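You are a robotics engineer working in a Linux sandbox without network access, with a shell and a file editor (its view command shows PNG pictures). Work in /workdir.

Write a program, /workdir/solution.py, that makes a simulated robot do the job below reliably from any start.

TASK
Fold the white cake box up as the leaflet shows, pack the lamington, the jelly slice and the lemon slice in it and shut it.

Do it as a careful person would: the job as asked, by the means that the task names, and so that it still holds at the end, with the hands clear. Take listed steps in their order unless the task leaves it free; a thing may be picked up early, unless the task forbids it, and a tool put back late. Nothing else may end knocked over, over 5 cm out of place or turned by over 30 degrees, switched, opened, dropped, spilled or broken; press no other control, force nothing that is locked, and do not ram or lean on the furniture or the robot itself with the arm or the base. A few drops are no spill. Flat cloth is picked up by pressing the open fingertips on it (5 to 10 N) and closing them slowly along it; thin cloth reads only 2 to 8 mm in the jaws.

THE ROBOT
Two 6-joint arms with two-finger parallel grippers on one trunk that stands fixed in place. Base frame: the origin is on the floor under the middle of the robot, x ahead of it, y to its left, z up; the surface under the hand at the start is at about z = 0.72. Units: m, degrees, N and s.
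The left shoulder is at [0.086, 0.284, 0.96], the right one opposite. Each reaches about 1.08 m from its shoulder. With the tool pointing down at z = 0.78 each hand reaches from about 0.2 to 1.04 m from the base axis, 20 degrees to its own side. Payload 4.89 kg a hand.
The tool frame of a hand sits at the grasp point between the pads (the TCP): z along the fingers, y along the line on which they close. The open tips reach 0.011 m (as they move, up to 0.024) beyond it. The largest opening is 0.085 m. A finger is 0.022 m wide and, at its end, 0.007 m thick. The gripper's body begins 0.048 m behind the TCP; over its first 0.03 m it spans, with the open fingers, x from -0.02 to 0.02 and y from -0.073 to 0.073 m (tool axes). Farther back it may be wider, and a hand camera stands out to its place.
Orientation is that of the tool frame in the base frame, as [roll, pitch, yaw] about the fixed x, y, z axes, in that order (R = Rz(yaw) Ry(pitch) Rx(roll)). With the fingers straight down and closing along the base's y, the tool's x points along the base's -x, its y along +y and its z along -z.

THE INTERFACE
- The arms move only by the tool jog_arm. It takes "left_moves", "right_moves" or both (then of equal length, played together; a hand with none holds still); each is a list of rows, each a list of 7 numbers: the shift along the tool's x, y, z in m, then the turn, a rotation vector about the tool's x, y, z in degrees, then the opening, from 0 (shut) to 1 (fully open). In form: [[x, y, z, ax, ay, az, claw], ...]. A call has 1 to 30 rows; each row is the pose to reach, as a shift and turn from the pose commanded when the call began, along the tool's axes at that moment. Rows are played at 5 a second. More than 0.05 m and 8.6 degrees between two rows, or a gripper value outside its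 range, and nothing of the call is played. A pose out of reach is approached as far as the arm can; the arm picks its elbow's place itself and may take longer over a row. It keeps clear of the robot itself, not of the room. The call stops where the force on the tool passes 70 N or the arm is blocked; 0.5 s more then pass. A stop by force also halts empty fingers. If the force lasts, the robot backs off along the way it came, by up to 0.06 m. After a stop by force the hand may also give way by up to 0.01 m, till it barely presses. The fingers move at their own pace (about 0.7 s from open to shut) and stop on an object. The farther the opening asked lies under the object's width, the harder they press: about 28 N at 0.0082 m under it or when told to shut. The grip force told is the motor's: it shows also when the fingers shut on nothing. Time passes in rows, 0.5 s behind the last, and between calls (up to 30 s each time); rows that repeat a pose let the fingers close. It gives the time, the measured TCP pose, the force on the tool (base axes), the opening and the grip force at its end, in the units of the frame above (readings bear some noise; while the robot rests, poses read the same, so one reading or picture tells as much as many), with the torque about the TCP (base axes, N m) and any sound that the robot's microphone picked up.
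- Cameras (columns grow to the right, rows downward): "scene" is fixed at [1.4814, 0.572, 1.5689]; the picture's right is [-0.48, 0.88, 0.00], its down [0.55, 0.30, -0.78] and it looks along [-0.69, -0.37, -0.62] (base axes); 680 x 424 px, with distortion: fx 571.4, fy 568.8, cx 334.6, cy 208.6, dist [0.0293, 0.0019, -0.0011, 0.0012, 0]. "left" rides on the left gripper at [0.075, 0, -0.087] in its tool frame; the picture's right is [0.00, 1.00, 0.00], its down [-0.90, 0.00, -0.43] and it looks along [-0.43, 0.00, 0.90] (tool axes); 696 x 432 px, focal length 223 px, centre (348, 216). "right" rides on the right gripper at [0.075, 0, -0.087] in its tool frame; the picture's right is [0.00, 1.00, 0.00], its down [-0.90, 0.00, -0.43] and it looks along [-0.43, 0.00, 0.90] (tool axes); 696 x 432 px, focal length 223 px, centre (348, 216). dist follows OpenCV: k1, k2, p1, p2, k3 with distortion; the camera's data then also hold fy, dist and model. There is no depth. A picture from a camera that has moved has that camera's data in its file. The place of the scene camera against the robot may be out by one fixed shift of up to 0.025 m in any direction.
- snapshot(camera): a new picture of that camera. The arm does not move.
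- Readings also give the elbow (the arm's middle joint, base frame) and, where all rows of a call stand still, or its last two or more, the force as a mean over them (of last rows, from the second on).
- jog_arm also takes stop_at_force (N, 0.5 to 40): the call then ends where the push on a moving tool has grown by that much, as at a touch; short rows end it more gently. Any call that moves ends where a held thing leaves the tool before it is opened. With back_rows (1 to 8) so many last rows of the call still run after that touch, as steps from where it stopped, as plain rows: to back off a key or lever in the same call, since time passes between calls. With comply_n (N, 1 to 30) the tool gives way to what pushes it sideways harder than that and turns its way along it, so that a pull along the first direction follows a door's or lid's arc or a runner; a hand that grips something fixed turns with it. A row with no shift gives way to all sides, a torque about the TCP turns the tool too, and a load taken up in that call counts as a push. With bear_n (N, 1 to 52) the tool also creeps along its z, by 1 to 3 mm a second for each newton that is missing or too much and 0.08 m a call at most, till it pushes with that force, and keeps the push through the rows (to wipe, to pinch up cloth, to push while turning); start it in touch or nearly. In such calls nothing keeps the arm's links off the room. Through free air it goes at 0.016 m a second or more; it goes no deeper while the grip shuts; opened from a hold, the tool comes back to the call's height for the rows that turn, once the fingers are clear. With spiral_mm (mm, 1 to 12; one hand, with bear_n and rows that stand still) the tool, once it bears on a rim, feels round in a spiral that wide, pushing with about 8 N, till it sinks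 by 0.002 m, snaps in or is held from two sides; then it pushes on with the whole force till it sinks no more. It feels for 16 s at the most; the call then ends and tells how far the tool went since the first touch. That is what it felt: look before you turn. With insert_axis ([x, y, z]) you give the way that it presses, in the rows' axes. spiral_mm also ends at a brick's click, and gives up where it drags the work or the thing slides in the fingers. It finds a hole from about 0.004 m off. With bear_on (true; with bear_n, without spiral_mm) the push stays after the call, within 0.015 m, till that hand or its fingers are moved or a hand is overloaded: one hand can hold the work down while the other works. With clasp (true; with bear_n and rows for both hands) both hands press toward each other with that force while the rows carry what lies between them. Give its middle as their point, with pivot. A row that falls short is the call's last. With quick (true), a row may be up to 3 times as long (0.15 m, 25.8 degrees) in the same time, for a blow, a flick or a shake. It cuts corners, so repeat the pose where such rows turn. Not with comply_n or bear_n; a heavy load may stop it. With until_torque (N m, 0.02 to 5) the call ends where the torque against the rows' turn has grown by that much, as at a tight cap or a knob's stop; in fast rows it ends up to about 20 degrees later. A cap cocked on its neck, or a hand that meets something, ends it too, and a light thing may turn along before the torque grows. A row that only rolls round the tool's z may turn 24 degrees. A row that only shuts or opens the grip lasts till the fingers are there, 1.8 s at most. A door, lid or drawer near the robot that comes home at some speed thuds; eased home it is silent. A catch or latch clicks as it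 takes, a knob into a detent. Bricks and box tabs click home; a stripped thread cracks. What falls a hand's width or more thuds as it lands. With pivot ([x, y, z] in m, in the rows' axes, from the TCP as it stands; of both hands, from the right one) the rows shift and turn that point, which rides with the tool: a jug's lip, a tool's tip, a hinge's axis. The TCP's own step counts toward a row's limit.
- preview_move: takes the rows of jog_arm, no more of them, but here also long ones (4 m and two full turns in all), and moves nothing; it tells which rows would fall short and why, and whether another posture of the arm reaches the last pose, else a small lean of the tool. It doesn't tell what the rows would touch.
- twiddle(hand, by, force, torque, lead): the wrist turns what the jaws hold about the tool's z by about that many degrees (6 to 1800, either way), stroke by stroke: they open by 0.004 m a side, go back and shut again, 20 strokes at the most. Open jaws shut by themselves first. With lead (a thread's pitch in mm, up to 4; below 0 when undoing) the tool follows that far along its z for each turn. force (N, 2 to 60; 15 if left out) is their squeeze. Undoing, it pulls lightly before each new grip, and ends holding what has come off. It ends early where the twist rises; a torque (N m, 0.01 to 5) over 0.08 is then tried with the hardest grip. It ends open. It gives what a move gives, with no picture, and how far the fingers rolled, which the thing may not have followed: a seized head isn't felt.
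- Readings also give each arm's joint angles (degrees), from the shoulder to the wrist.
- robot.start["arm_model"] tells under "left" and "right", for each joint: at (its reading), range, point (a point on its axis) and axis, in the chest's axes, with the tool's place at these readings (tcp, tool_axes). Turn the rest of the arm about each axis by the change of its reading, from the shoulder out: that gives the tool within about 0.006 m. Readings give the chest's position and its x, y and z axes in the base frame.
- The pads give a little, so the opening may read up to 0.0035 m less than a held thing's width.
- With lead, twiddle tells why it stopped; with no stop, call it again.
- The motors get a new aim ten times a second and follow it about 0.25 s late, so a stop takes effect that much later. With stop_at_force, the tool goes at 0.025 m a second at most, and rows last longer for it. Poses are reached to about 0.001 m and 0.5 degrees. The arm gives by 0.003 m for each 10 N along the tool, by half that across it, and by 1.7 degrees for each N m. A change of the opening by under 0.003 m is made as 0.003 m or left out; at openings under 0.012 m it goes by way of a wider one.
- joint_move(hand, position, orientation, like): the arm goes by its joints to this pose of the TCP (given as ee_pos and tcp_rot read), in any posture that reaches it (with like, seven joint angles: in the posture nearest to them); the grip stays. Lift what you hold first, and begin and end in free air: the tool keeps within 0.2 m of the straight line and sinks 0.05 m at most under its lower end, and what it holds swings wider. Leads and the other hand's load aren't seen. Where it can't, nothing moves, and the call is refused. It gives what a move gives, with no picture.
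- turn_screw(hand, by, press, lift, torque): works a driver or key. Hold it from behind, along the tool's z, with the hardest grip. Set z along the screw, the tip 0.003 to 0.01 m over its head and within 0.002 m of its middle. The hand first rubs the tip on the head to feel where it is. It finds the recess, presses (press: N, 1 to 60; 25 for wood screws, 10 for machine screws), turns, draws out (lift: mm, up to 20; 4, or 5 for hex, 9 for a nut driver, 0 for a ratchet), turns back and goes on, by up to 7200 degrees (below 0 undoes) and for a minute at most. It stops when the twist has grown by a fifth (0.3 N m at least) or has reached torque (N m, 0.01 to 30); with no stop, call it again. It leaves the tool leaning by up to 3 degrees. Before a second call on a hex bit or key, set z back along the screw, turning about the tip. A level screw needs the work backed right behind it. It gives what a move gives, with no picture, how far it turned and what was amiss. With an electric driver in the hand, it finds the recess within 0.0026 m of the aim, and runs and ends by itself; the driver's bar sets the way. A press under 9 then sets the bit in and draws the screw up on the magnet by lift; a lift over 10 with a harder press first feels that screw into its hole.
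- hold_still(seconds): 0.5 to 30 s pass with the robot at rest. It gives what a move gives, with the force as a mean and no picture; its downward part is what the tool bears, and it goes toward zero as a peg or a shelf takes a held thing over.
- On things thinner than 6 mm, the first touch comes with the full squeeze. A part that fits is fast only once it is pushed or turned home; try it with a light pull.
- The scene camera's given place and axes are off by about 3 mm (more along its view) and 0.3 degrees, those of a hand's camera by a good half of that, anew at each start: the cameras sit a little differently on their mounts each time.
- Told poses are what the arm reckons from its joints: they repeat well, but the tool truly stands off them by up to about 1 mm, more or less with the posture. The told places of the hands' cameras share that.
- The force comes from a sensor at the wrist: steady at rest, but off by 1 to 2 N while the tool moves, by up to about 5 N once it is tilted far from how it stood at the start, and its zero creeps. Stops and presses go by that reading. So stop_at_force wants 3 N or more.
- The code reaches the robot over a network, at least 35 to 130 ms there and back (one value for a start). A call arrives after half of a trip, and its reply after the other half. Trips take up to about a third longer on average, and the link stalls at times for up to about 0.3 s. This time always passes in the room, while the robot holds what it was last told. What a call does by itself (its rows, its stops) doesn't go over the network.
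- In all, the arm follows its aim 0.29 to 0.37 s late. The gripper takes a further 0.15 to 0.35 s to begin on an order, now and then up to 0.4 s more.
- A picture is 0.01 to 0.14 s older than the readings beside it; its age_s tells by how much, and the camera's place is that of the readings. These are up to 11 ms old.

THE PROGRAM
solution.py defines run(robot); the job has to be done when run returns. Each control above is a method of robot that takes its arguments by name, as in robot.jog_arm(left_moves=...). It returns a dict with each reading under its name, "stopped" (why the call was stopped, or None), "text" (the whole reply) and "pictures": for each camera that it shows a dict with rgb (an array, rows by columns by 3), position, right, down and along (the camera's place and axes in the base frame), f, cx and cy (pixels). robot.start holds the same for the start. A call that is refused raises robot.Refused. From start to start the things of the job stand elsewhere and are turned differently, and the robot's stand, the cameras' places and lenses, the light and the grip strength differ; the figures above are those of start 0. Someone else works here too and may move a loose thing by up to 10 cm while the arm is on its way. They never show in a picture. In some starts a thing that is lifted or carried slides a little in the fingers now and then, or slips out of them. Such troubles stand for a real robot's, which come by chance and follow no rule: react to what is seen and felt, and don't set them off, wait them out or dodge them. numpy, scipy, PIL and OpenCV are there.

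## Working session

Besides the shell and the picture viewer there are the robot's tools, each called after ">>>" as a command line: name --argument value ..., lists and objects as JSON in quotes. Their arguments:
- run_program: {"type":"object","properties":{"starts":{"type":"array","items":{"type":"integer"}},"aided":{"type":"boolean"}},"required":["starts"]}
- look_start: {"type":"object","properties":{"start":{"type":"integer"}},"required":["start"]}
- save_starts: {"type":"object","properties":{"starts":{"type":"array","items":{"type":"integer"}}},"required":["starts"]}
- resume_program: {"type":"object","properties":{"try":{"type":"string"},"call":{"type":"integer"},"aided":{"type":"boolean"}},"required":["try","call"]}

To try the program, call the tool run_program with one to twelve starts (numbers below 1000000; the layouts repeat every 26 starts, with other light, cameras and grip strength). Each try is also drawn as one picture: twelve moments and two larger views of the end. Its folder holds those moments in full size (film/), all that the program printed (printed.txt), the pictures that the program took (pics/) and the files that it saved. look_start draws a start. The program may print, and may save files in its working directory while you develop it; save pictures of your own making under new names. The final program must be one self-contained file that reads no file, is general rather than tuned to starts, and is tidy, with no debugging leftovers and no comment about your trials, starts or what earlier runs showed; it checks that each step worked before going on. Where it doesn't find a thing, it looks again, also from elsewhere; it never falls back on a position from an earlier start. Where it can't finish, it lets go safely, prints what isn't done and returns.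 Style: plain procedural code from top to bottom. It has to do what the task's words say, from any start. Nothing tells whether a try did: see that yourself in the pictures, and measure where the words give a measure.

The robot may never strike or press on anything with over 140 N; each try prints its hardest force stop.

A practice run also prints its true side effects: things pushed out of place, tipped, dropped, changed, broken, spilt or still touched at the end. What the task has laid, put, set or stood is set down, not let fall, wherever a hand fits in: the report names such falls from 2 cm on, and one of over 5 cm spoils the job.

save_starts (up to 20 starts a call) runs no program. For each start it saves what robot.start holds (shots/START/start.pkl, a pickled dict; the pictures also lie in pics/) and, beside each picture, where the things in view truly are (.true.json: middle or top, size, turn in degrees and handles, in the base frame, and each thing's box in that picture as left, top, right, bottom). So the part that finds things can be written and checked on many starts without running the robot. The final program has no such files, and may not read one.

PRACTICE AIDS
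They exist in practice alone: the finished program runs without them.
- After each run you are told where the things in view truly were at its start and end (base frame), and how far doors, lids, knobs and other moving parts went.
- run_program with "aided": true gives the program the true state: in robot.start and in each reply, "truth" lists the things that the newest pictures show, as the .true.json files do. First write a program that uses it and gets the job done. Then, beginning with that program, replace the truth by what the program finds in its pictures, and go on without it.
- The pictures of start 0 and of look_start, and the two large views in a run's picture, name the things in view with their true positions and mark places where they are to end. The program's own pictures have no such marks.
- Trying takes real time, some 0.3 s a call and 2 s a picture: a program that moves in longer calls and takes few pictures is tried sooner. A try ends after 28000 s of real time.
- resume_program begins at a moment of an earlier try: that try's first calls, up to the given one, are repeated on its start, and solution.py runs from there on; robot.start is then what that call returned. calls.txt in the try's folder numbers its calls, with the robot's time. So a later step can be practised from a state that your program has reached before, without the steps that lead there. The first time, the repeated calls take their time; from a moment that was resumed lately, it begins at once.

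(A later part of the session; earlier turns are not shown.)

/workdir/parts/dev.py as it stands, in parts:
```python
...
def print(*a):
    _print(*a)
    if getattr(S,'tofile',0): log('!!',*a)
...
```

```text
truly, at the start (base frame, m): white cake box middle [0.7, -0.149, 0.721], turned 164.0 degrees; lamington middle [0.798, 0.177, 0.743], turned 36.0 degrees; white cake box inside top [0.699, -0.15, 0.723], turned 164.0 degrees; jelly slice middle [0.758, 0.241, 0.742], turned 29.0 degrees; lemon slice middle [0.719, 0.305, 0.742], turned 34.0 degrees; white cake box right side middle [0.596, -0.118, 0.721], turned to -0.0 degrees (shut 90.0, open 0.0); white cake box right back ear middle [0.564, -0.226, 0.721], turned to 0.0 degrees (shut 90.0, open 0.0); white cake box right front ear middle [0.627, -0.01, 0.721], turned to -0.0 degrees (shut 90.0, open 0.0); white cake box back wall middle [0.668, -0.257, 0.721], turned to -0.0 degrees (shut 90.0, open 0.0); white cake box front wall middle [0.731, -0.04, 0.721], turned to -0.0 degrees (shut 90.0, open 0.0); white cake box wall top middle [0.74, -0.011, 0.721], turned to -0.0 degrees (shut 90.0, open 0.0); white cake box right lid wing middle [0.543, -0.337, 0.721], turned to 0.0 degrees (shut 90.0, open 0.0); white cake box inner wall middle [0.748, 0.017, 0.721], turned to -0.0 degrees (shut 90.0, open 0.0); small serving board middle [0.758, 0.241, 0.725], turned 32.0 degrees; white cake box lid middle [0.638, -0.361, 0.721], turned to 0.0 degrees (shut 90.0, open 0.0); white cake box left side middle [0.803, -0.179, 0.721], turned to -0.0 degrees (shut 90.0, open 0.0)
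truly, at the end (base frame, m): white cake box middle [0.55, 0.0, 0.721], turned 165.0 degrees; white cake box inside top [0.55, -0.001, 0.723], turned 165.0 degrees; white cake box wall top middle [0.572, 0.081, 0.775], turned to 86.6 degrees (shut 90.0, open 0.0); white cake box back wall middle [0.528, -0.084, 0.748], turned to 87.9 degrees (shut 90.0, open 0.0); white cake box front wall middle [0.573, 0.084, 0.748], turned to 89.5 degrees (shut 90.0, open 0.0); white cake box inner wall middle [0.571, 0.078, 0.749], turned to 93.7 degrees (shut 90.0, open 0.0); white cake box lid flap middle [0.57, 0.073, 0.75], turned to 85.8 degrees (shut 90.0, open 0.0); small serving board middle [0.758, 0.241, 0.725], turned 32.0 degrees; white cake box lid middle [0.548, -0.006, 0.773], turned to 93.0 degrees (shut 90.0, open 0.0); white cake box right side middle [0.471, 0.021, 0.748], turned to 89.4 degrees (shut 90.0, open 0.0); white cake box right lid wing middle [0.475, 0.016, 0.753], turned to 91.9 degrees (shut 90.0, open 0.0); white cake box left lid wing middle [0.623, -0.023, 0.753], turned to 92.4 degrees (shut 90.0, open 0.0); white cake box left side middle [0.629, -0.021, 0.748], turned to 89.4 degrees (shut 90.0, open 0.0)
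truly, parts that move: white cake box right side turns from 90 (shut) to 0 (open) degrees: -0 at the start, -0 to 145.6 on the way, 89.4 at the end; white cake box right back ear turns from 90 (shut) to 0 (open) degrees: 0 at the start, -26 to 159.2 on the way, 89.5 at the end; white cake box right front ear turns from 90 (shut) to 0 (open) degrees: -0 at the start, -26 to 150.1 on the way, 89.6 at the end; white cake box back wall turns from 90 (shut) to 0 (open) degrees: -0 at the start, -0.1 to 90.5 on the way, 87.9 at the end; white cake box front wall turns from 90 (shut) to 0 (open) degrees: -0 at the start, -0 to 89.9 on the way, 89.5 at the end; white cake box wall top turns from 90 (shut) to 0 (open) degrees: -0 at the start, -0 to 145.9 on the way, 86.6 at the end; white cake box right lid wing turns from 90 (shut) to 0 (open) degrees: 0 at the start, 0 to 158.1 on the way, 91.9 at the end; white cake box inner wall turns from 90 (shut) to 0 (open) degrees: -0 at the start, -0 to 108.3 on the way, 93.7 at the end
jelly slice: a hand was stopped on its way: stopped in row 1 (left hand): the held thing left the tool; the commanded pose is now the measured one
The box is folded, packed and shut.

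start 49: the program ran to its end; ended at 947 s after 400 calls; force stops 0; side effects: none; picture: runs/045_start49/film.png
truly, at the start (base frame, m): white cake box middle [0.65, 0.108, 0.721], turned 122.0 degrees; lamington middle [0.969, 0.099, 0.743], turned -165.0 degrees; white cake box inside top [0.648, 0.107, 0.723], turned 122.0 degrees; jelly slice middle [0.984, 0.026, 0.742], turned -172.0 degrees; lemon slice middle [0.999, -0.048, 0.742], turned -167.0 degrees; cake box leaflet middle [0.638, -0.253, 0.853], turned 179.0 degrees; white cake box left lid wing middle [0.511, -0.094, 0.721], turned to 0.0 degrees (shut 90.0, open 0.0); white cake box right front ear middle [0.688, 0.259, 0.721], turned to -0.0 degrees (shut 90.0, open 0.0); white cake box left back ear middle [0.611, -0.043, 0.721], turned to 0.0 degrees (shut 90.0, open 0.0); white cake box right side middle [0.592, 0.2, 0.721], turned to -0.0 degrees (shut 90.0, open 0.0); white cake box lid middle [0.462, -0.009, 0.721], turned to 0.0 degrees (shut 90.0, open 0.0); white cake box lid flap middle [0.374, -0.064, 0.721], turned to 0.0 degrees (shut 90.0, open 0.0); white cake box back wall middle [0.554, 0.048, 0.721], turned to -0.0 degrees (shut 90.0, open 0.0); white cake box front wall middle [0.746, 0.168, 0.721], turned to -0.0 degrees (shut 90.0, open 0.0); white cake box wall top middle [0.771, 0.184, 0.721], turned to -0.0 degrees (shut 90.0, open 0.0); white cake box inner wall middle [0.796, 0.2, 0.721], turned to -0.0 degrees (shut 90.0, open 0.0)
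truly, at the end (base frame, m): white cake box inside top [0.551, -0.004, 0.723], turned -11.0 degrees; cake box leaflet middle [0.638, -0.253, 0.853], turned 179.0 degrees; white cake box wall top middle [0.535, -0.087, 0.774], turned to 92.5 degrees (shut 90.0, open 0.0); white cake box front wall middle [0.535, -0.091, 0.748], turned to 89.5 degrees (shut 90.0, open 0.0); white cake box inner wall middle [0.536, -0.084, 0.748], turned to 87.5 degrees (shut 90.0, open 0.0); white cake box lid flap middle [0.537, -0.079, 0.75], turned to 85.7 degrees (shut 90.0, open 0.0); white cake box back wall middle [0.568, 0.081, 0.748], turned to 87.7 degrees (shut 90.0, open 0.0); white cake box right back ear middle [0.618, 0.067, 0.748], turned to 89.5 degrees (shut 90.0, open 0.0); dusting cloth middle [0.772, -0.512, 0.773], its own corners [[0.669, -0.405, 0.774], [0.663, -0.609, 0.773], [0.869, -0.616, 0.773], [0.875, -0.411, 0.774]], 100% lying open; white cake box lid middle [0.552, 0.002, 0.773], turned to 93.2 degrees (shut 90.0, open 0.0); white cake box left lid wing middle [0.477, 0.013, 0.753], turned to 92.7 degrees (shut 90.0, open 0.0); white cake box left side middle [0.471, 0.01, 0.748], turned to 89.5 degrees (shut 90.0, open 0.0); white cake box right lid wing middle [0.627, -0.016, 0.753], turned to 92.4 degrees (shut 90.0, open 0.0); white cake box right side middle [0.631, -0.021, 0.748], turned to 89.5 degrees (shut 90.0, open 0.0)
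truly, parts that move: white cake box left lid wing turns from 90 (shut) to 0 (open) degrees: 0 at the start, 0 to 159.4 on the way, 92.7 at the end; white cake box right front ear turns from 90 (shut) to 0 (open) degrees: -0 at the start, -27.7 to 151.1 on the way, 89.6 at the end; white cake box left back ear turns from 90 (shut) to 0 (open) degrees: 0 at the start, -22.8 to 157.4 on the way, 89.5 at the end; white cake box right side turns from 90 (shut) to 0 (open) degrees: -0 at the start, -0 to 146.2 on the way, 89.5 at the end; white cake box lid turns from 90 (shut) to 0 (open) degrees: 0 at the start, -0.7 to 93.2 on the way, 93.2 at the end; white cake box lid flap turns from 90 (shut) to 0 (open) degrees: 0 at the start, 0 to 118.3 on the way, 85.7 at the end; white cake box back wall turns from 90 (shut) to 0 (open) degrees: -0 at the start, -0.1 to 87.7 on the way, 87.7 at the end; white cake box front wall turns from 90 (shut) to 0 (open) degrees: -0 at the start, -0 to 90.5 on the way, 89.5 at the end
The box is folded, packed and shut.

start 50: the program ran to its end; ended at 917 s after 382 calls; force stops 0; side effects: none; picture: runs/045_start50/film.png
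truly, at the start (base frame, m): white cake box middle [0.755, 0.082, 0.721], turned 70.0 degrees; lamington middle [1.022, 0.024, 0.743], turned -2.0 degrees; white cake box inside top [0.754, 0.083, 0.723], turned 70.0 degrees; jelly slice middle [1.03, 0.099, 0.742], turned -9.0 degrees; lemon slice middle [1.037, 0.174, 0.742], turned -4.0 degrees; cake box leaflet middle [0.794, -0.207, 0.853], turned 179.0 degrees; white cake box left side middle [0.719, -0.02, 0.721], turned to -0.0 degrees (shut 90.0, open 0.0); white cake box left back ear middle [0.613, 0.018, 0.721], turned to 0.0 degrees (shut 90.0, open 0.0); white cake box left front ear middle [0.825, -0.058, 0.721], turned to -0.0 degrees (shut 90.0, open 0.0); white cake box right lid wing middle [0.576, 0.25, 0.721], turned to 0.0 degrees (shut 90.0, open 0.0); white cake box lid flap middle [0.45, 0.191, 0.721], turned to 0.0 degrees (shut 90.0, open 0.0); white cake box lid middle [0.547, 0.156, 0.721], turned to 0.0 degrees (shut 90.0, open 0.0); white cake box right back ear middle [0.686, 0.222, 0.721], turned to 0.0 degrees (shut 90.0, open 0.0); white cake box left lid wing middle [0.511, 0.066, 0.721], turned to 0.0 degrees (shut 90.0, open 0.0); white cake box back wall middle [0.649, 0.12, 0.721], turned to -0.0 degrees (shut 90.0, open 0.0); white cake box front wall middle [0.862, 0.044, 0.721], turned to -0.0 degrees (shut 90.0, open 0.0)
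truly, at the end (base frame, m): white cake box inside top [0.52, 0.004, 0.723], turned 9.0 degrees; white cake box wall top middle [0.533, -0.08, 0.775], turned to 89.4 degrees (shut 90.0, open 0.0); white cake box right back ear middle [0.559, 0.093, 0.748], turned to 89.5 degrees (shut 90.0, open 0.0); white cake box back wall middle [0.507, 0.089, 0.748], turned to 88.0 degrees (shut 90.0, open 0.0); white cake box front wall middle [0.533, -0.083, 0.748], turned to 89.5 degrees (shut 90.0, open 0.0); cake box leaflet middle [0.794, -0.207, 0.853], turned 179.0 degrees; white cake box inner wall middle [0.532, -0.077, 0.748], turned to 91.1 degrees (shut 90.0, open 0.0); white cake box lid flap middle [0.532, -0.072, 0.748], turned to 85.1 degrees (shut 90.0, open 0.0); white cake box lid middle [0.519, 0.009, 0.772], turned to 93.4 degrees (shut 90.0, open 0.0); white cake box right lid wing middle [0.595, 0.018, 0.752], turned to 91.9 degrees (shut 90.0, open 0.0); white cake box right side middle [0.601, 0.015, 0.748], turned to 89.5 degrees (shut 90.0, open 0.0); white cake box left side middle [0.439, -0.01, 0.748], turned to 89.5 degrees (shut 90.0, open 0.0); white cake box left lid wing middle [0.444, -0.005, 0.752], turned to 92.4 degrees (shut 90.0, open 0.0)
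truly, parts that move: white cake box left side turns from 90 (shut) to 0 (open) degrees: -0 at the start, -0 to 145.7 on the way, 89.5 at the end; white cake box left back ear turns from 90 (shut) to 0 (open) degrees: 0 at the start, -26.1 to 155.5 on the way, 89.5 at the end; white cake box left front ear turns from 90 (shut) to 0 (open) degrees: -0 at the start, -26.1 to 151.7 on the way, 89.6 at the end; white cake box right lid wing turns from 90 (shut) to 0 (open) degrees: 0 at the start, 0 to 158.7 on the way, 91.9 at the end; white cake box lid flap turns from 90 (shut) to 0 (open) degrees: 0 at the start, 0 to 116.8 on the way, 85.1 at the end; white cake box lid turns from 90 (shut) to 0 (open) degrees: 0 at the start, -0.7 to 93.4 on the way, 93.4 at the end; white cake box right back ear turns from 90 (shut) to 0 (open) degrees: 0 at the start, -21.9 to 157.4 on the way, 89.5 at the end; white cake box left lid wing turns from 90 (shut) to 0 (open) degrees: 0 at the start, 0 to 159.8 on the way, 92.4 at the end
The box is folded, packed and shut.

start 51: the program ran to its end; ended at 839 s after 369 calls; force stops 0; side effects: none; picture: runs/045_start51/film.png
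truly, at the start (base frame, m): white cake box middle [0.503, 0.059, 0.721], turned 123.0 degrees; lamington middle [0.952, 0.093, 0.743], turned 49.0 degrees; white cake box inside top [0.501, 0.059, 0.723], turned 123.0 degrees; jelly slice middle [0.899, 0.146, 0.742], turned 42.0 degrees; lemon slice middle [0.845, 0.199, 0.742], turned 47.0 degrees; cake box leaflet middle [0.743, -0.255, 0.853], turned -170.0 degrees; white cake box right front ear middle [0.538, 0.211, 0.721], turned to -0.0 degrees (shut 90.0, open 0.0); white cake box left side middle [0.561, -0.031, 0.721], turned to -0.0 degrees (shut 90.0, open 0.0); white cake box left back ear middle [0.467, -0.092, 0.721], turned to 0.0 degrees (shut 90.0, open 0.0); white cake box right side middle [0.444, 0.15, 0.721], turned to -0.0 degrees (shut 90.0, open 0.0); white cake box left front ear middle [0.656, 0.03, 0.721], turned to -0.0 degrees (shut 90.0, open 0.0); white cake box wall top middle [0.623, 0.137, 0.721], turned to -0.0 degrees (shut 90.0, open 0.0); white cake box inner wall middle [0.647, 0.153, 0.721], turned to -0.0 degrees (shut 90.0, open 0.0); white cake box left lid wing middle [0.367, -0.145, 0.721], turned to 0.0 degrees (shut 90.0, open 0.0); white cake box front wall middle [0.598, 0.121, 0.721], turned to -0.0 degrees (shut 90.0, open 0.0); white cake box back wall middle [0.407, -0.002, 0.721], turned to -0.0 degrees (shut 90.0, open 0.0)
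truly, at the end (base frame, m): white cake box middle [0.644, 0.001, 0.721], turned 94.0 degrees; lamington middle [0.611, -0.004, 0.736], turned -86.0 degrees; white cake box inside top [0.643, 0.001, 0.723], turned 94.0 degrees; jelly slice middle [0.677, -0.029, 0.735], turned -176.0 degrees; lemon slice middle [0.674, 0.033, 0.735], turned -176.0 degrees; cake box leaflet middle [0.743, -0.255, 0.853], turned -170.0 degrees; white cake box right lid wing middle [0.636, 0.077, 0.753], turned to 91.9 degrees (shut 90.0, open 0.0); white cake box right side middle [0.639, 0.083, 0.748], turned to 90.0 degrees (shut 90.0, open 0.0); white cake box left back ear middle [0.564, -0.056, 0.748], turned to 89.5 degrees (shut 90.0, open 0.0); white cake box left lid wing middle [0.645, -0.075, 0.753], turned to 91.2 degrees (shut 90.0, open 0.0); white cake box left side middle [0.65, -0.08, 0.748], turned to 89.4 degrees (shut 90.0, open 0.0); white cake box lid middle [0.637, 0.001, 0.773], turned to 93.2 degrees (shut 90.0, open 0.0); white cake box back wall middle [0.557, -0.004, 0.748], turned to 87.7 degrees (shut 90.0, open 0.0)
truly, parts that move: white cake box right front ear turns from 90 (shut) to 0 (open) degrees: -0 at the start, -27.9 to 151.6 on the way, 89.6 at the end; white cake box left side turns from 90 (shut) to 0 (open) degrees: -0 at the start, -0 to 144.9 on the way, 89.4 at the end; white cake box left back ear turns from 90 (shut) to 0 (open) degrees: 0 at the start, -23.8 to 157.5 on the way, 89.5 at the end; white cake box right side turns from 90 (shut) to 0 (open) degrees: -0 at the start, -0 to 146.9 on the way, 90 at the end; white cake box left front ear turns from 90 (shut) to 0 (open) degrees: -0 at the start, -23.8 to 152.9 on the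 way, 89.6 at the end; white cake box wall top turns from 90 (shut) to 0 (open) degrees: -0 at the start, -0 to 142.4 on the way, 86.4 at the end; white cake box inner wall turns from 90 (shut) to 0 (open) degrees: -0 at the start, -0 to 108.4 on the way, 93.1 at the end; white cake box left lid wing turns from 90 (shut) to 0 (open) degrees: 0 at the start, 0 to 157.9 on the way, 91.2 at the end
The box is folded, packed and shut.

start 64: the program ran to its end; ended at 1019 s after 438 calls; force stops 0; side effects: none; picture: runs/045_start64/film.png
truly, at the start (base frame, m): white cake box middle [0.63, 0.122, 0.721], turned 98.0 degrees; lamington middle [0.985, 0.206, 0.743], turned 166.0 degrees; white cake box inside top [0.628, 0.122, 0.723], turned 98.0 degrees; jelly slice middle [0.962, 0.135, 0.742], turned 159.0 degrees; lemon slice middle [0.939, 0.064, 0.742], turned 164.0 degrees; cake box leaflet middle [0.579, -0.179, 0.853], turned -174.0 degrees; white cake box right side middle [0.614, 0.229, 0.721], turned to -0.0 degrees (shut 90.0, open 0.0); white cake box right front ear middle [0.726, 0.245, 0.721], turned to -0.0 degrees (shut 90.0, open 0.0); white cake box right back ear middle [0.503, 0.213, 0.721], turned to 0.0 degrees (shut 90.0, open 0.0); white cake box left back ear middle [0.534, -0.001, 0.721], turned to 0.0 degrees (shut 90.0, open 0.0); white cake box left lid wing middle [0.421, -0.006, 0.721], turned to 0.0 degrees (shut 90.0, open 0.0); white cake box left side middle [0.645, 0.015, 0.721], turned to -0.0 degrees (shut 90.0, open 0.0); white cake box front wall middle [0.742, 0.139, 0.721], turned to -0.0 degrees (shut 90.0, open 0.0); white cake box back wall middle [0.517, 0.106, 0.721], turned to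 -0.0 degrees (shut 90.0, open 0.0); white cake box right lid wing middle [0.393, 0.187, 0.721], turned to 0.0 degrees (shut 90.0, open 0.0); white cake box wall top middle [0.771, 0.143, 0.721], turned to -0.0 degrees (shut 90.0, open 0.0)
truly, at the end (base frame, m): white cake box middle [0.551, 0.04, 0.721], turned 97.0 degrees; lamington middle [0.576, 0.072, 0.736], turned 97.0 degrees; white cake box inside top [0.549, 0.039, 0.723], turned 97.0 degrees; jelly slice middle [0.509, 0.066, 0.735], turned 6.0 degrees; lemon slice middle [0.516, 0.006, 0.735], turned 7.0 degrees; cake box leaflet middle [0.579, -0.179, 0.853], turned -174.0 degrees; white cake box right lid wing middle [0.538, 0.115, 0.753], turned to 91.8 degrees (shut 90.0, open 0.0); white cake box right side middle [0.541, 0.121, 0.748], turned to 89.4 degrees (shut 90.0, open 0.0); white cake box lid middle [0.544, 0.039, 0.774], turned to 92.6 degrees (shut 90.0, open 0.0); white cake box wall top middle [0.634, 0.05, 0.775], turned to 88.0 degrees (shut 90.0, open 0.0); white cake box left lid wing middle [0.557, -0.036, 0.753], turned to 92.8 degrees (shut 90.0, open 0.0); white cake box left side middle [0.561, -0.042, 0.748], turned to 89.4 degrees (shut 90.0, open 0.0); white cake box lid flap middle [0.626, 0.049, 0.751], turned to 86.0 degrees (shut 90.0, open 0.0); white cake box inner wall middle [0.631, 0.049, 0.749], turned to 92.5 degrees (shut 90.0, open 0.0); white cake box front wall middle [0.637, 0.05, 0.748], turned to 89.5 degrees (shut 90.0, open 0.0); white cake box back wall middle [0.464, 0.029, 0.748], turned to 88.0 degrees (shut 90.0, open 0.0)
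truly, parts that move: white cake box right side turns from 90 (shut) to 0 (open) degrees: -0 at the start, -0 to 145.6 on the way, 89.4 at the end; white cake box right front ear turns from 90 (shut) to 0 (open) degrees: -0 at the start, -25.8 to 152.3 on the way, 89.6 at the end; white cake box right back ear turns from 90 (shut) to 0 (open) degrees: 0 at the start, -25.8 to 155.5 on the way, 89.5 at the end; white cake box left back ear turns from 90 (shut) to 0 (open) degrees: 0 at the start, -22.8 to 158.4 on the way, 89.5 at the end; white cake box left lid wing turns from 90 (shut) to 0 (open) degrees: 0 at the start, 0 to 160.4 on the way, 92.8 at the end; white cake box left side turns from 90 (shut) to 0 (open) degrees: -0 at the start, -0 to 144.5 on the way, 89.4 at the end; white cake box front wall turns from 90 (shut) to 0 (open) degrees: -0 at the start, -0 to 90.5 on the way, 89.5 at the end; white cake box back wall turns from 90 (shut) to 0 (open) degrees: -0 at the start, -0.1 to 88 on the way, 88 at the end
jelly slice: a hand was stopped on its way: stopped in row 8 (left hand): the held thing left the tool; the commanded pose is now the measured one
The box is folded, packed and shut.

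start 89: the program ran to its end; ended at 924 s after 379 calls; force stops 0; side effects: none; picture: runs/045_start89/film.png
truly, at the start (base frame, m): white cake box middle [0.766, -0.252, 0.721], turned -166.0 degrees; lamington middle [0.838, 0.185, 0.743], turned 57.0 degrees; white cake box inside top [0.766, -0.254, 0.723], turned -166.0 degrees; jelly slice middle [0.778, 0.23, 0.742], turned 50.0 degrees; lemon slice middle [0.719, 0.276, 0.742], turned 55.0 degrees; white cake box right side middle [0.661, -0.278, 0.721], turned to -0.0 degrees (shut 90.0, open 0.0); white cake box right front ear middle [0.634, -0.168, 0.721], turned to -0.0 degrees (shut 90.0, open 0.0); small serving board middle [0.778, 0.23, 0.725], turned 53.0 degrees; white cake box right back ear middle [0.687, -0.387, 0.721], turned to 0.0 degrees (shut 90.0, open 0.0); white cake box front wall middle [0.739, -0.142, 0.721], turned to -0.0 degrees (shut 90.0, open 0.0); white cake box wall top middle [0.732, -0.113, 0.721], turned to -0.0 degrees (shut 90.0, open 0.0); white cake box inner wall middle [0.725, -0.085, 0.721], turned to -0.0 degrees (shut 90.0, open 0.0); white cake box back wall middle [0.792, -0.362, 0.721], turned to -0.0 degrees (shut 90.0, open 0.0); white cake box right lid wing middle [0.724, -0.494, 0.721], turned to 0.0 degrees (shut 90.0, open 0.0); white cake box left side middle [0.871, -0.227, 0.721], turned to -0.0 degrees (shut 90.0, open 0.0); white cake box left front ear middle [0.844, -0.118, 0.721], turned to -0.0 degrees (shut 90.0, open 0.0)
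truly, at the end (base frame, m): white cake box middle [0.553, 0.004, 0.721], turned -162.0 degrees; lamington middle [0.524, -0.007, 0.736], turned -72.0 degrees; white cake box inside top [0.554, 0.003, 0.723], turned -162.0 degrees; jelly slice middle [0.595, -0.018, 0.735], turned 18.0 degrees; lemon slice middle [0.578, 0.043, 0.735], turned -162.0 degrees; white cake box wall top middle [0.528, 0.084, 0.775], turned to 88.0 degrees (shut 90.0, open 0.0); white cake box right back ear middle [0.529, -0.091, 0.748], turned to 89.5 degrees (shut 90.0, open 0.0); white cake box front wall middle [0.527, 0.087, 0.748], turned to 89.5 degrees (shut 90.0, open 0.0); white cake box inner wall middle [0.529, 0.08, 0.749], turned to 91.8 degrees (shut 90.0, open 0.0); white cake box back wall middle [0.58, -0.079, 0.748], turned to 88.4 degrees (shut 90.0, open 0.0); small serving board middle [0.778, 0.23, 0.725], turned 53.0 degrees; white cake box right lid wing middle [0.482, -0.023, 0.751], turned to 92.8 degrees (shut 90.0, open 0.0); white cake box lid middle [0.555, -0.002, 0.772], turned to 93.4 degrees (shut 90.0, open 0.0); white cake box right side middle [0.476, -0.021, 0.748], turned to 89.8 degrees (shut 90.0, open 0.0); white cake box left side middle [0.631, 0.029, 0.748], turned to 89.5 degrees (shut 90.0, open 0.0)
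truly, parts that move: white cake box right side turns from 90 (shut) to 0 (open) degrees: -0 at the start, -0 to 146.5 on the way, 89.8 at the end; white cake box right front ear turns from 90 (shut) to 0 (open) degrees: -0 at the start, -27.9 to 152.8 on the way, 89.6 at the end; white cake box right back ear turns from 90 (shut) to 0 (open) degrees: 0 at the start, -27.9 to 160.2 on the way, 89.5 at the end; white cake box front wall turns from 90 (shut) to 0 (open) degrees: -0 at the start, -0 to 90.5 on the way, 89.5 at the end; white cake box wall top turns from 90 (shut) to 0 (open) degrees: -0 at the start, -0 to 145 on the way, 88 at the end; white cake box inner wall turns from 90 (shut) to 0 (open) degrees: -0 at the start, -0 to 107.9 on the way, 91.8 at the end; white cake box back wall turns from 90 (shut) to 0 (open) degrees: -0 at the start, -0.3 to 88.4 on the way, 88.4 at the end; white cake box right lid wing turns from 90 (shut) to 0 (open) degrees: 0 at the start, 0 to 159.6 on the way, 92.8 at the end
The box is folded, packed and shut.
```

```bash
cd /workdir; sed -n '/CHECKPOINT front wall/,$p' runs/045_start46/log.txt | cut -c1-210 | head -70
```

```text
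346 CHECKPOINT front wall 143
346 front wall choice 2 left 90 hold [-40. -53.  30.] 270.0 [-29. -12.]
346 travel dip 0.7 6
359   see#44 lr   0.92/315 err(0.4,-0.0,-0.1) RFE=94/90
367   see#45 l   0.94/109 err(-1.2,0.8,-0.1) 
373   edge 0.3 -5.4 [194.7  -0.1   1.8] [11.5  1.  -0.7]
374   edge 0.3 -6.7 [194.4   0.5   1.7] [12.3  1.2 -0.8]
378   lifted True -0.9 [10.7  0.8  1.9] box(-1.6,1.6,-360.1) IW=15 LBE=92 LFE=88 LS=80 RBE=90 RFE=90 RS=79 WT=18
397   creased [164.3   0.9  11.5] [ 0.6 -0.3 -0.2] 66 box(-1.9,2.0,-360.1) IW=4 LBE=92 LFE=88 LS=80 RBE=90 RFE=90 RS=79 WT=86
402   edge 0.5 -4.6 [138.4   0.1   0.2] [6.3 0.  0. ]
404   edge 0.5 -7.5 [137.6   0.    0.9] [12.3  1.2 -0.5]
407   lifted True -2.4 [7.1 0.1 0.8] box(0.1,2.1,-360.0) FW=40 IW=4 LBE=92 LFE=88 LS=80 RBE=90 RFE=90 RS=79 WT=90
420   roll [86.4  0.6 52.4] [-20.5  -8.4  53.9] 41 box(0.1,2.3,-359.9) FW=92 IW=81 LBE=92 LFE=110 LS=82 RBE=90 RFE=104 RS=81 WT=17
422   pinch [96.6  1.1 18.8] [ 7.4  0.  11.7] 50 box(0.1,2.3,-359.9) FW=90 IW=64 LBE=92 LFE=93 LS=82 RBE=90 RFE=100 RS=81 WT=33
424   pinch [97.6  1.3 16.2] [-2.  -2.7 22.5] 50 box(0.1,2.3,-359.9) FW=89 IW=71 LBE=92 LFE=91 LS=82 RBE=90 RFE=98 RS=82 WT=31
426   pinch [101.8   1.2  15. ] [-1.4 -2.6 19.3] 49 box(0.3,2.2,-359.9) FW=84 IW=81 LBE=92 LFE=88 LS=82 RBE=90 RFE=90 RS=82 WT=28
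428   pinch [102.5   0.9  14.4] [-12.5  -1.1  17.8] 49 box(0.3,2.2,-359.9) FW=84 IW=81 LBE=92 LFE=88 LS=82 RBE=90 RFE=88 RS=82 WT=29
   >> ['stopped in row 6 (left hand): the held thing left the tool; the commanded pose is now the measured one']
431   pinch [104.1   1.   15.7] [-16.   -0.7  18.3] 47 box(1.0,2.2,-360.1) FW=83 IW=77 LBE=92 LFE=88 LS=83 RBE=90 RFE=88 RS=83 WT=33
438   pinch [105.7   0.8  15.2] [-11.3  -0.9  17.5] 47 box(1.6,2.1,-360.1) FW=82 IW=77 LBE=92 LFE=88 LS=84 RBE=90 RFE=88 RS=83 WT=34
443   pinch [96.3  0.6 16.9] [ 6.9 -2.2  8.7] 50 box(-0.1,1.3,-359.9) FW=91 IW=59 LBE=92 LFE=94 LS=84 RBE=90 RFE=101 RS=84 WT=43
445   pinch [98.1  0.9 14.9] [ 1.4 -1.9 18.6] 48 box(-0.3,1.4,-359.6) FW=88 IW=72 LBE=92 LFE=90 LS=84 RBE=90 RFE=95 RS=84 WT=39
447   pinch [101.    0.9  13.4] [-2.7 -1.6 15.6] 48 box(-0.1,1.3,-359.6) FW=85 IW=73 LBE=92 LFE=89 LS=84 RBE=90 RFE=89 RS=84 WT=42
   >> ['stopped in row 6 (left hand): the held thing left the tool; the commanded pose is now the measured one']
450   pinch [101.8   0.8  12.8] [-12.6   0.1  13.5] 48 box(0.3,1.2,-359.8) FW=84 IW=71 LBE=92 LFE=89 LS=84 RBE=90 RFE=89 RS=84 WT=44
   >> ['stopped in row 3 (left hand): the held thing left the tool; the commanded pose is now the measured one']
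453   pinch [103.1   0.9  14.3] [-18.5  -2.   17.4] 46 box(0.7,1.2,-360.0) FW=84 IW=72 LBE=92 LFE=89 LS=84 RBE=90 RFE=89 RS=84 WT=43
459   pinch [104.5   0.5  14.1] [-11.7  -1.8  14.1] 46 box(1.3,0.9,-360.0) FW=83 IW=72 LBE=92 LFE=88 LS=85 RBE=90 RFE=88 RS=85 WT=44
464   pinch [96.   0.6 17.3] [7.6 0.6 8.8] 49 box(-0.5,0.4,-359.6) FW=91 IW=58 LBE=92 LFE=94 LS=85 RBE=90 RFE=98 RS=84 WT=48
466   pinch [98.2  0.5 13.1] [ 2.8 -0.3 13.4] 48 box(-0.5,0.4,-359.6) FW=88 IW=74 LBE=92 LFE=89 LS=85 RBE=90 RFE=92 RS=84 WT=44
469   pinch [97.9  0.5  8.8] [-9.2 -0.9  9.4] 46 box(-0.5,0.4,-359.6) FW=88 IW=88 LBE=92 LFE=89 LS=85 RBE=90 RFE=89 RS=85 WT=46
470   pinch [99.7  0.1  8. ] [-16.9  -2.5   6.8] 46 box(1.0,-0.2,-359.7) FW=88 IW=88 LBE=92 LFE=89 LS=85 RBE=90 RFE=89 RS=85 WT=47
   >> ['stopped in row 6 (left hand): the held thing left the tool; the commanded pose is now the measured one']
474   pinch [102.   -0.7   8.7] [-18.7  -2.7   5.4] 46 box(3.1,-0.0,-360.4) FW=88 IW=86 LBE=92 LFE=89 LS=85 RBE=90 RFE=89 RS=85 WT=49
   >> ['stopped in row 1 (left hand): the held thing left the tool; the commanded pose is now the measured one']
477   pinch [101.8  -0.4  10.6] [-15.1  -2.5   6.7] 44 box(3.1,-0.0,-360.4) FW=88 IW=84 LBE=92 LFE=89 LS=85 RBE=90 RFE=89 RS=85 WT=50
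486 travel dip 0.0 9
505     own 1.00/62 lead 25.7 = 52
505   see#46 l front wall  1.00/154 err(-0.9,0.6,0.1) FW=52/51 IW=20/48 WT=74/55
505 CHECKPOINT front wall 205
505 front wall choice 1 left 90 hold [-40. -53.  30.] 450.0 [-29. -13.]
505 travel dip 0.0 9
527   see#48 lr   0.82/292 err(1.0,-0.7,0.2) IW=29/48 RBE=93/89 WT=75/55
535   see#49 l   0.97/78 err(-0.1,0.1,-0.0) IW=29/48 RBE=91/88 WT=75/55
   >> ['stopped in row 16 (left hand): the held thing left the tool; the commanded pose is now the measured one']
549   roll [88.9  0.4 33.4] [-0.6  0.3  9.9] 36 box(-0.4,0.4,-360.3) FW=89 IW=99 LBE=92 LFE=89 LS=84 RBE=86 RFE=89 RS=84 WT=34
552   pinch [90.2 -0.2 14.3] [-1.7 -0.8  7. ] 44 box(-0.5,0.3,-360.1) FW=89 IW=105 LBE=92 LFE=90 LS=86 RBE=86 RFE=90 RS=86 WT=45
554   pinch [88.5 -0.2  4.9] [-3.1 -0.4  1. ] 36 box(-0.6,0.1,-360.3) FW=88 IW=99 LBE=92 LFE=89 LS=86 RBE=86 RFE=89 RS=85 WT=47
556   pinch [87.9 -0.9  3.6] [-6.9 -3.  -1.2] 28 box(-0.4,-0.5,-360.2) FW=89 IW=109 LBE=92 LFE=90 LS=86 RBE=86 RFE=90 RS=86 WT=47
559   pinch [88.4 -1.1  5.2] [-3.7 -2.  -1. ] 18 box(0.1,-0.9,-360.3) FW=90 IW=113 LBE=92 LFE=90 LS=87 RBE=86 RFE=90 RS=87 WT=57
   >> ['stopped in row 6 (left hand): the held thing left the tool; the commanded pose is now the measured one']
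562   pinch [87.7 -0.6  6.5] [ 1.3 -1.6 -7.5] 9 box(-0.1,-1.0,-360.1) FW=90 IW=117 LBE=92 LFE=90 LS=88 RBE=86 RFE=90 RS=88 WT=62
563   pinch [87.7 -0.5  6.3] [-2.1 -3.2 -1.1] 9 box(-0.3,-0.9,-360.0) FW=90 IW=118 LBE=92 LFE=90 LS=88 RBE=86 RFE=90 RS=88 WT=62
572 travel dip 0.0 9
593     own 0.90/73 lead 6.8 = 44
593   see#50 l front wall  0.95/212 err(-0.3,0.2,-0.0) FW=46/51 IW=46/64 WT=69/45
593 CHECKPOINT front wall 236
593 front wall choice 0 left 90 hold [-40. -53.  30.] 270.0 [-29. -13.]
593 travel dip 0.0 9
609   see#52 lr   0.95/269 err(0.6,0.0,-0.1) IW=44/64 WT=67/45
617   see#53 l   0.97/63 err(-0.0,-0.1,-0.1) IW=44/64 WT=67/45
630   roll [88.  -0.2 33.5] [-0.5  0.   5.9] 36 box(-0.1,0.2,-360.2) FW=90 IW=92 LBE=92 LFE=92 LS=85 RBE=85 RFE=92 RS=84 WT=41
632   pinch [88.4 -0.3 14.2] [3.4 0.5 2.4] 41 box(-0.2,-0.0,-360.1) FW=89 IW=94 LBE=92 LFE=91 LS=85 RBE=85 RFE=91 RS=85 WT=45
634   pinch [88.5 -1.   5.9] [-1.9 -2.2 -0.5] 36 box(-0.2,-0.0,-360.1) FW=89 IW=100 LBE=92 LFE=89 LS=86 RBE=85 RFE=89 RS=85 WT=46
636   pinch [88.1 -0.9  5.4] [-2.4 -2.7 -0.8] 27 box(-0.2,-0.0,-360.1) FW=89 IW=110 LBE=92 LFE=90 LS=86 RBE=85 RFE=90 RS=86 WT=48
638   pinch [88.1 -0.8  6.6] [-1.8 -2.3 -1.5] 19 box(-0.0,-0.1,-360.1) FW=90 IW=112 LBE=92 LFE=90 LS=87 RBE=85 RFE=90 RS=87 WT=56
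   >> ['stopped in row 6 (left hand): the held thing left the tool; the commanded pose is now the measured one']
642   pinch [87.7 -0.7  8.5] [-0.9 -2.  -0.1] 9 box(-0.4,0.1,-359.9) FW=90 IW=113 LBE=92 LFE=90 LS=88 RBE=85 RFE=90 RS=88 WT=66
643   pinch [87.7 -0.8  8.3] [-2.5 -2.3 -0.7] 9 box(-0.4,0.1,-359.9) FW=90 IW=113 LBE=92 LFE=90 LS=88 RBE=85 RFE=90 RS=88 WT=67
651 travel dip 0.0 9
```

```bash
cd /workdir && for n in 40 47 64; do echo == $n; grep -B5 -A14 '!! jelly' runs/045_start$n/log.txt | cut -c1-170; done
```

```text
== 40
759 CHECKPOINT cakes 316
759 jelly slice 24 left slot [ -33.  -34. -720.] lean 24 skew 0 tilt 0
765   see#69 jelly slice [984.   96.5 -21.5] base 10 score 1.00 err [ 1.  -1.5  0.5] z [0.73, 0.755] tilt 0
780   grip 35.6 [1.2, 1.3, 0.7, 1.1]
   >> ['stopped in row 1 (left hand): the held thing left the tool; the commanded pose is now the measured one']
!! jelly slice: a hand was stopped on its way: stopped in row 1 (left hand): the held thing left the tool; the commanded pose is now the measured one
785   grip 35.6 [1.1, 1.2, 1.1, 1.4]
792   grip 35.6 [1.1, 0.9, 1.1, 1.4]
798   set down None [-0.5  0.4 -1.1] 0.0
808   see#70 r   0.92/167 err(0.1,1.3,0.4) 
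808   see#71 jelly slice [994.  108.  -56.5] base 10 score 0.00 err [ -7.  -12.   35.5] z [0.73, 0.755] tilt 0
812   see#73 jelly slice [986.   96.  -21.5] base 10 score 1.00 err [1.  0.  0.5] z [0.73, 0.755] tilt 0
812 CHECKPOINT cakes 349
812 jelly slice 24 left slot [ -33.  -34. -720.] lean 24 skew 0 tilt 0
816   see#74 jelly slice [986.   96.5 -21.5] base 10 score 1.00 err [ 1.  -0.5  0.5] z [0.73, 0.755] tilt 0
   >> ['stopped in row 3 (left hand): the held thing left the tool; the commanded pose is now the measured one']
832   grip 35.6 [1.4, 1.8, 1.2, 1.2]
844   grip 35.6 [1.1, 1.4, 0.5, 1.8]
844   see#76 lr   0.97/279 err(0.8,-1.3,0.2) 
853   set down None [-0.4 -0.4 -0.9] 0.0
== 47
734 CHECKPOINT cakes 303
734 jelly slice 30 left slot [  32.  -31. -720.] lean 0 skew 0 tilt 0
741   see#69 jelly slice [762.  242.   28.5] base 10 score 1.00 err [-4.  -1.   0.5] z [0.73, 0.755] tilt 0
757   grip 35.2 [1.2, 0.8, 0.7, 1.0]
   >> ['stopped in row 1 (left hand): the held thing left the tool; the commanded pose is now the measured one']
!! jelly slice: a hand was stopped on its way: stopped in row 1 (left hand): the held thing left the tool; the commanded pose is now the measured one
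762   grip 35.2 [0.5, 0.8, 1.5, 1.3]
770   grip 35.2 [1.2, 0.6, 0.7, 1.4]
776   set down None [ 1.2  0.2 -0.1] 0.0
788   see#70 r   0.95/172 err(1.5,0.2,0.2) 
788   see#71 jelly slice [737.5 264.5 -86.5] base 10 score 0.00 err [ 20.5 -24.5 -65.5] z [0.73, 0.755] tilt 0
792   see#73 jelly slice [758.  239.5  28.5] base 10 score 1.00 err [ 0.   0.5 -0.5] z [0.73, 0.755] tilt 0
792 CHECKPOINT cakes 336
792 jelly slice 28 left slot [  32.  -31. -720.] lean 0 skew 0 tilt 0
800   see#74 jelly slice [762.  240.5  29.5] base 10 score 1.00 err [-4.  -0.5 -1.5] z [0.73, 0.755] tilt 0
814   grip 35.2 [1.2, 0.8, 0.4, 0.6]
821   grip 32.9 [2.0, 2.5, 2.1, 2.0]
836   grip 32.9 [2.0, 1.6, 2.1, 1.9]
836   see#76 lr   0.77/252 err(1.4,0.9,0.1) 
843   set down None [ 1.1  0.1 -0.4] 0.0
== 64
786 CHECKPOINT cakes 319
786 jelly slice 24 left slot [ -36.   31. -720.] lean -12 skew 0 tilt 0
798   see#67 jelly slice [962.  134.  -20.5] base 10 score 1.00 err [ 0.   1.  -0.5] z [0.73, 0.755] tilt 0
812   grip 34.8 [2.1, 1.7, 1.3, 2.4]
   >> ['stopped in row 8 (left hand): the held thing left the tool; the commanded pose is now the measured one']
!! jelly slice: a hand was stopped on its way: stopped in row 8 (left hand): the held thing left the tool; the commanded pose is now the measured one
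820   grip 34.8 [2.0, 2.0, 1.7, 1.2]
827   grip 34.8 [0.9, 1.1, 2.0, 1.6]
834   set down stopped in row 5 (left hand): the force on the tool changed by as much as was asked; the commanded pose now lies on the row's line, as far along as the too
843   see#68 l   0.93/183 err(1.2,-0.7,-0.1) 
843   see#69 jelly slice [960.5 132.5 -20.5] base 10 score 1.00 err [ 1.5  1.5 -0.5] z [0.73, 0.755] tilt 0
843 CHECKPOINT cakes 352
843 jelly slice 21 left slot [ -36.   31. -720.] lean 12 skew 0 tilt 0
849   see#70 jelly slice [961.  134.5 -20.5] base 10 score 0.99 err [ 1.  -0.5 -0.5] z [0.73, 0.755] tilt 0
863   grip 35.7 [0.8, 1.6, 1.9, 1.8]
874   grip 35.7 [1.1, 1.1, 0.8, 0.9]
874   see#72 lr   0.80/254 err(1.3,-1.3,0.5) 
881   set down None [-1.   0.1 -0.5] 0.0
886   see#73 jelly slice [604.1 189.    7.5] base 3.0 score 1.00 err [-0.1  1.  -0.5] z [0.723, 0.748] tilt 0
886 CHECKPOINT cakes 377
```

```bash
cd /workdir && for f in runs/04[345]_*/; do g=$f/log.txt; [ -f $g ] || g=$f/printed.txt; python3 - $g <<'E'
import sys,re
t=open(sys.argv[1]).read()
if 'CHECKPOINT front wall' in t:
    t=t[t.index('CHECKPOINT front wall'):].split('\n')
    ch=[l for l in t if 'front wall choice' in l][0].split(); li=[l for l in t if 'lifted' in l][1]; ro=[l for l in t if ' roll ' in l][0]
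    g=lambda l,k:re.search(r'\b'+k+r'=(-?\d+)',l)[1] if re.search(r'\b'+k+r'=(-?\d+)',l) else '0'
    print(sys.argv[1].split('/')[1][:12].ljust(12),ch[5][0],ch[6].rjust(3),'| before',*[k+g(li,k) for k in('LS','RS','LFE','RFE','FW','WT','IW')],'| roll',re.findall(r'\[(.*?)\]',ro)[1].split(),re.search(r'box\(([^,]*,[^,]*)',ro)[1],*[k+g(ro,k) for k in('LS','RS','LFE','RFE','WT','IW')])
E
done | tr -d "'"
```

```text
043_start27  l  90 | before LS80 RS80 LFE88 RFE86 FW42 WT88 IW8 | roll [0.4, -0.7, 2.4] 0.9,-0.4 LS90 RS90 LFE92 RFE91 WT98 IW34
043_start29  l -90 | before LS80 RS80 LFE88 RFE87 FW40 WT88 IW9 | roll [2., 0.8, 5.1] 0.6,2.0 LS85 RS85 LFE90 RFE90 WT45 IW89
043_start31  l  90 | before LS81 RS79 LFE87 RFE89 FW41 WT89 IW6 | roll [-0.3, -0.7, 3.1] 0.4,0.5 LS90 RS90 LFE92 RFE92 WT98 IW35
043_start33  r  90 | before LS80 RS80 LFE89 RFE90 FW39 WT88 IW9 | roll [1., 0.4, 2.1] 0.0,1.4 LS90 RS90 LFE91 RFE91 WT98 IW34
043_start39  l  90 | before LS80 RS79 LFE90 RFE87 FW39 WT89 IW6 | roll [0.1, 2.4, 1.9] 0.2,-2.9 LS91 RS90 LFE91 RFE90 WT97 IW35
044_start32  r  90 | before LS80 RS80 LFE88 RFE88 FW41 WT90 IW4 | roll [0.5, -1.9, 2.8] 0.2,1.5 LS90 RS90 LFE90 RFE91 WT98 IW35
044_start34  l -90 | before LS77 RS79 LFE88 RFE90 FW41 WT88 IW8 | roll [-3.6, -10.1, 42.4] 0.0,2.5 LS85 RS85 LFE102 RFE102 WT21 IW89
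044_start36  r  90 | before LS79 RS79 LFE88 RFE90 FW40 WT89 IW10 | roll [2.4, -0.4, 2.] -0.3,1.7 LS90 RS91 LFE90 RFE90 WT97 IW37
044_start38  l  90 | before LS80 RS80 LFE88 RFE86 FW41 WT88 IW6 | roll [-0.3, 0.9, 2.] 1.5,0.4 LS91 RS91 LFE92 RFE92 WT98 IW30
044_start59  l  90 | before LS81 RS79 LFE90 RFE91 FW40 WT89 IW6 | roll [2., 0.1, 1.9] 1.1,1.6 LS90 RS90 LFE91 RFE91 WT97 IW36
045_start40  l  90 | before LS80 RS79 LFE88 RFE89 FW41 WT89 IW6 | roll [0.3, 1.8, 3.1] 1.3,0.3 LS90 RS90 LFE92 RFE92 WT98 IW34
045_start41  r  90 | before LS78 RS80 LFE88 RFE89 FW41 WT88 IW9 | roll [1.5, 1.1, 1.2] 0.0,0.8 LS90 RS90 LFE90 RFE91 WT97 IW36
045_start42  r  90 | before LS81 RS80 LFE88 RFE89 FW41 WT87 IW10 | roll [-0.5, -0.5, 3.9] 0.4,0.0 LS91 RS91 LFE93 RFE93 WT99 IW30
045_start45  l  90 | before LS81 RS80 LFE88 RFE86 FW40 WT88 IW9 | roll [-1.2, -0.7, 3.9] -0.7,-1.6 LS90 RS91 LFE91 RFE92 WT99 IW33
045_start46  l  90 | before LS80 RS79 LFE88 RFE90 FW40 WT90 IW4 | roll [-20.5, -8.4, 53.9] 0.1,2.3 LS82 RS81 LFE110 RFE104 WT17 IW81
045_start47  l  90 | before LS80 RS79 LFE87 RFE88 FW40 WT88 IW9 | roll [1.8, 1.2, 3.3] 0.5,-3.8 LS90 RS90 LFE91 RFE91 WT97 IW35
045_start49  r  90 | before LS80 RS79 LFE87 RFE88 FW41 WT88 IW8 | roll [-0.3, 2.1, 1.9] 1.3,-0.3 LS90 RS90 LFE91 RFE91 WT97 IW33
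045_start50  l  90 | before LS79 RS79 LFE88 RFE88 FW41 WT86 IW11 | roll [0.4, 0.7, 5.3] 0.8,-0.3 LS91 RS90 LFE92 RFE92 WT99 IW31
045_start51  l  90 | before LS81 RS79 LFE88 RFE88 FW42 WT86 IW12 | roll [-0.3, 0.2, 4.6] 0.7,-0.7 LS90 RS91 LFE93 RFE93 WT99 IW30
045_start64  l  90 | before LS80 RS80 LFE88 RFE88 FW41 WT88 IW9 | roll [0.6, -0.2, 3.8] 0.9,1.0 LS90 RS90 LFE92 RFE92 WT98 IW32
045_start70  r  90 | before LS79 RS80 LFE88 RFE86 FW40 WT89 IW5 | roll [1.1, 0.5, 3.] 0.8,1.3 LS90 RS90 LFE92 RFE92 WT98 IW33
045_start89  l  90 | before LS80 RS80 LFE88 RFE87 FW40 WT89 IW9 | roll [0.5, -0.1, 4.8] 1.0,-2.4 LS91 RS91 LFE92 RFE92 WT99 IW32
```

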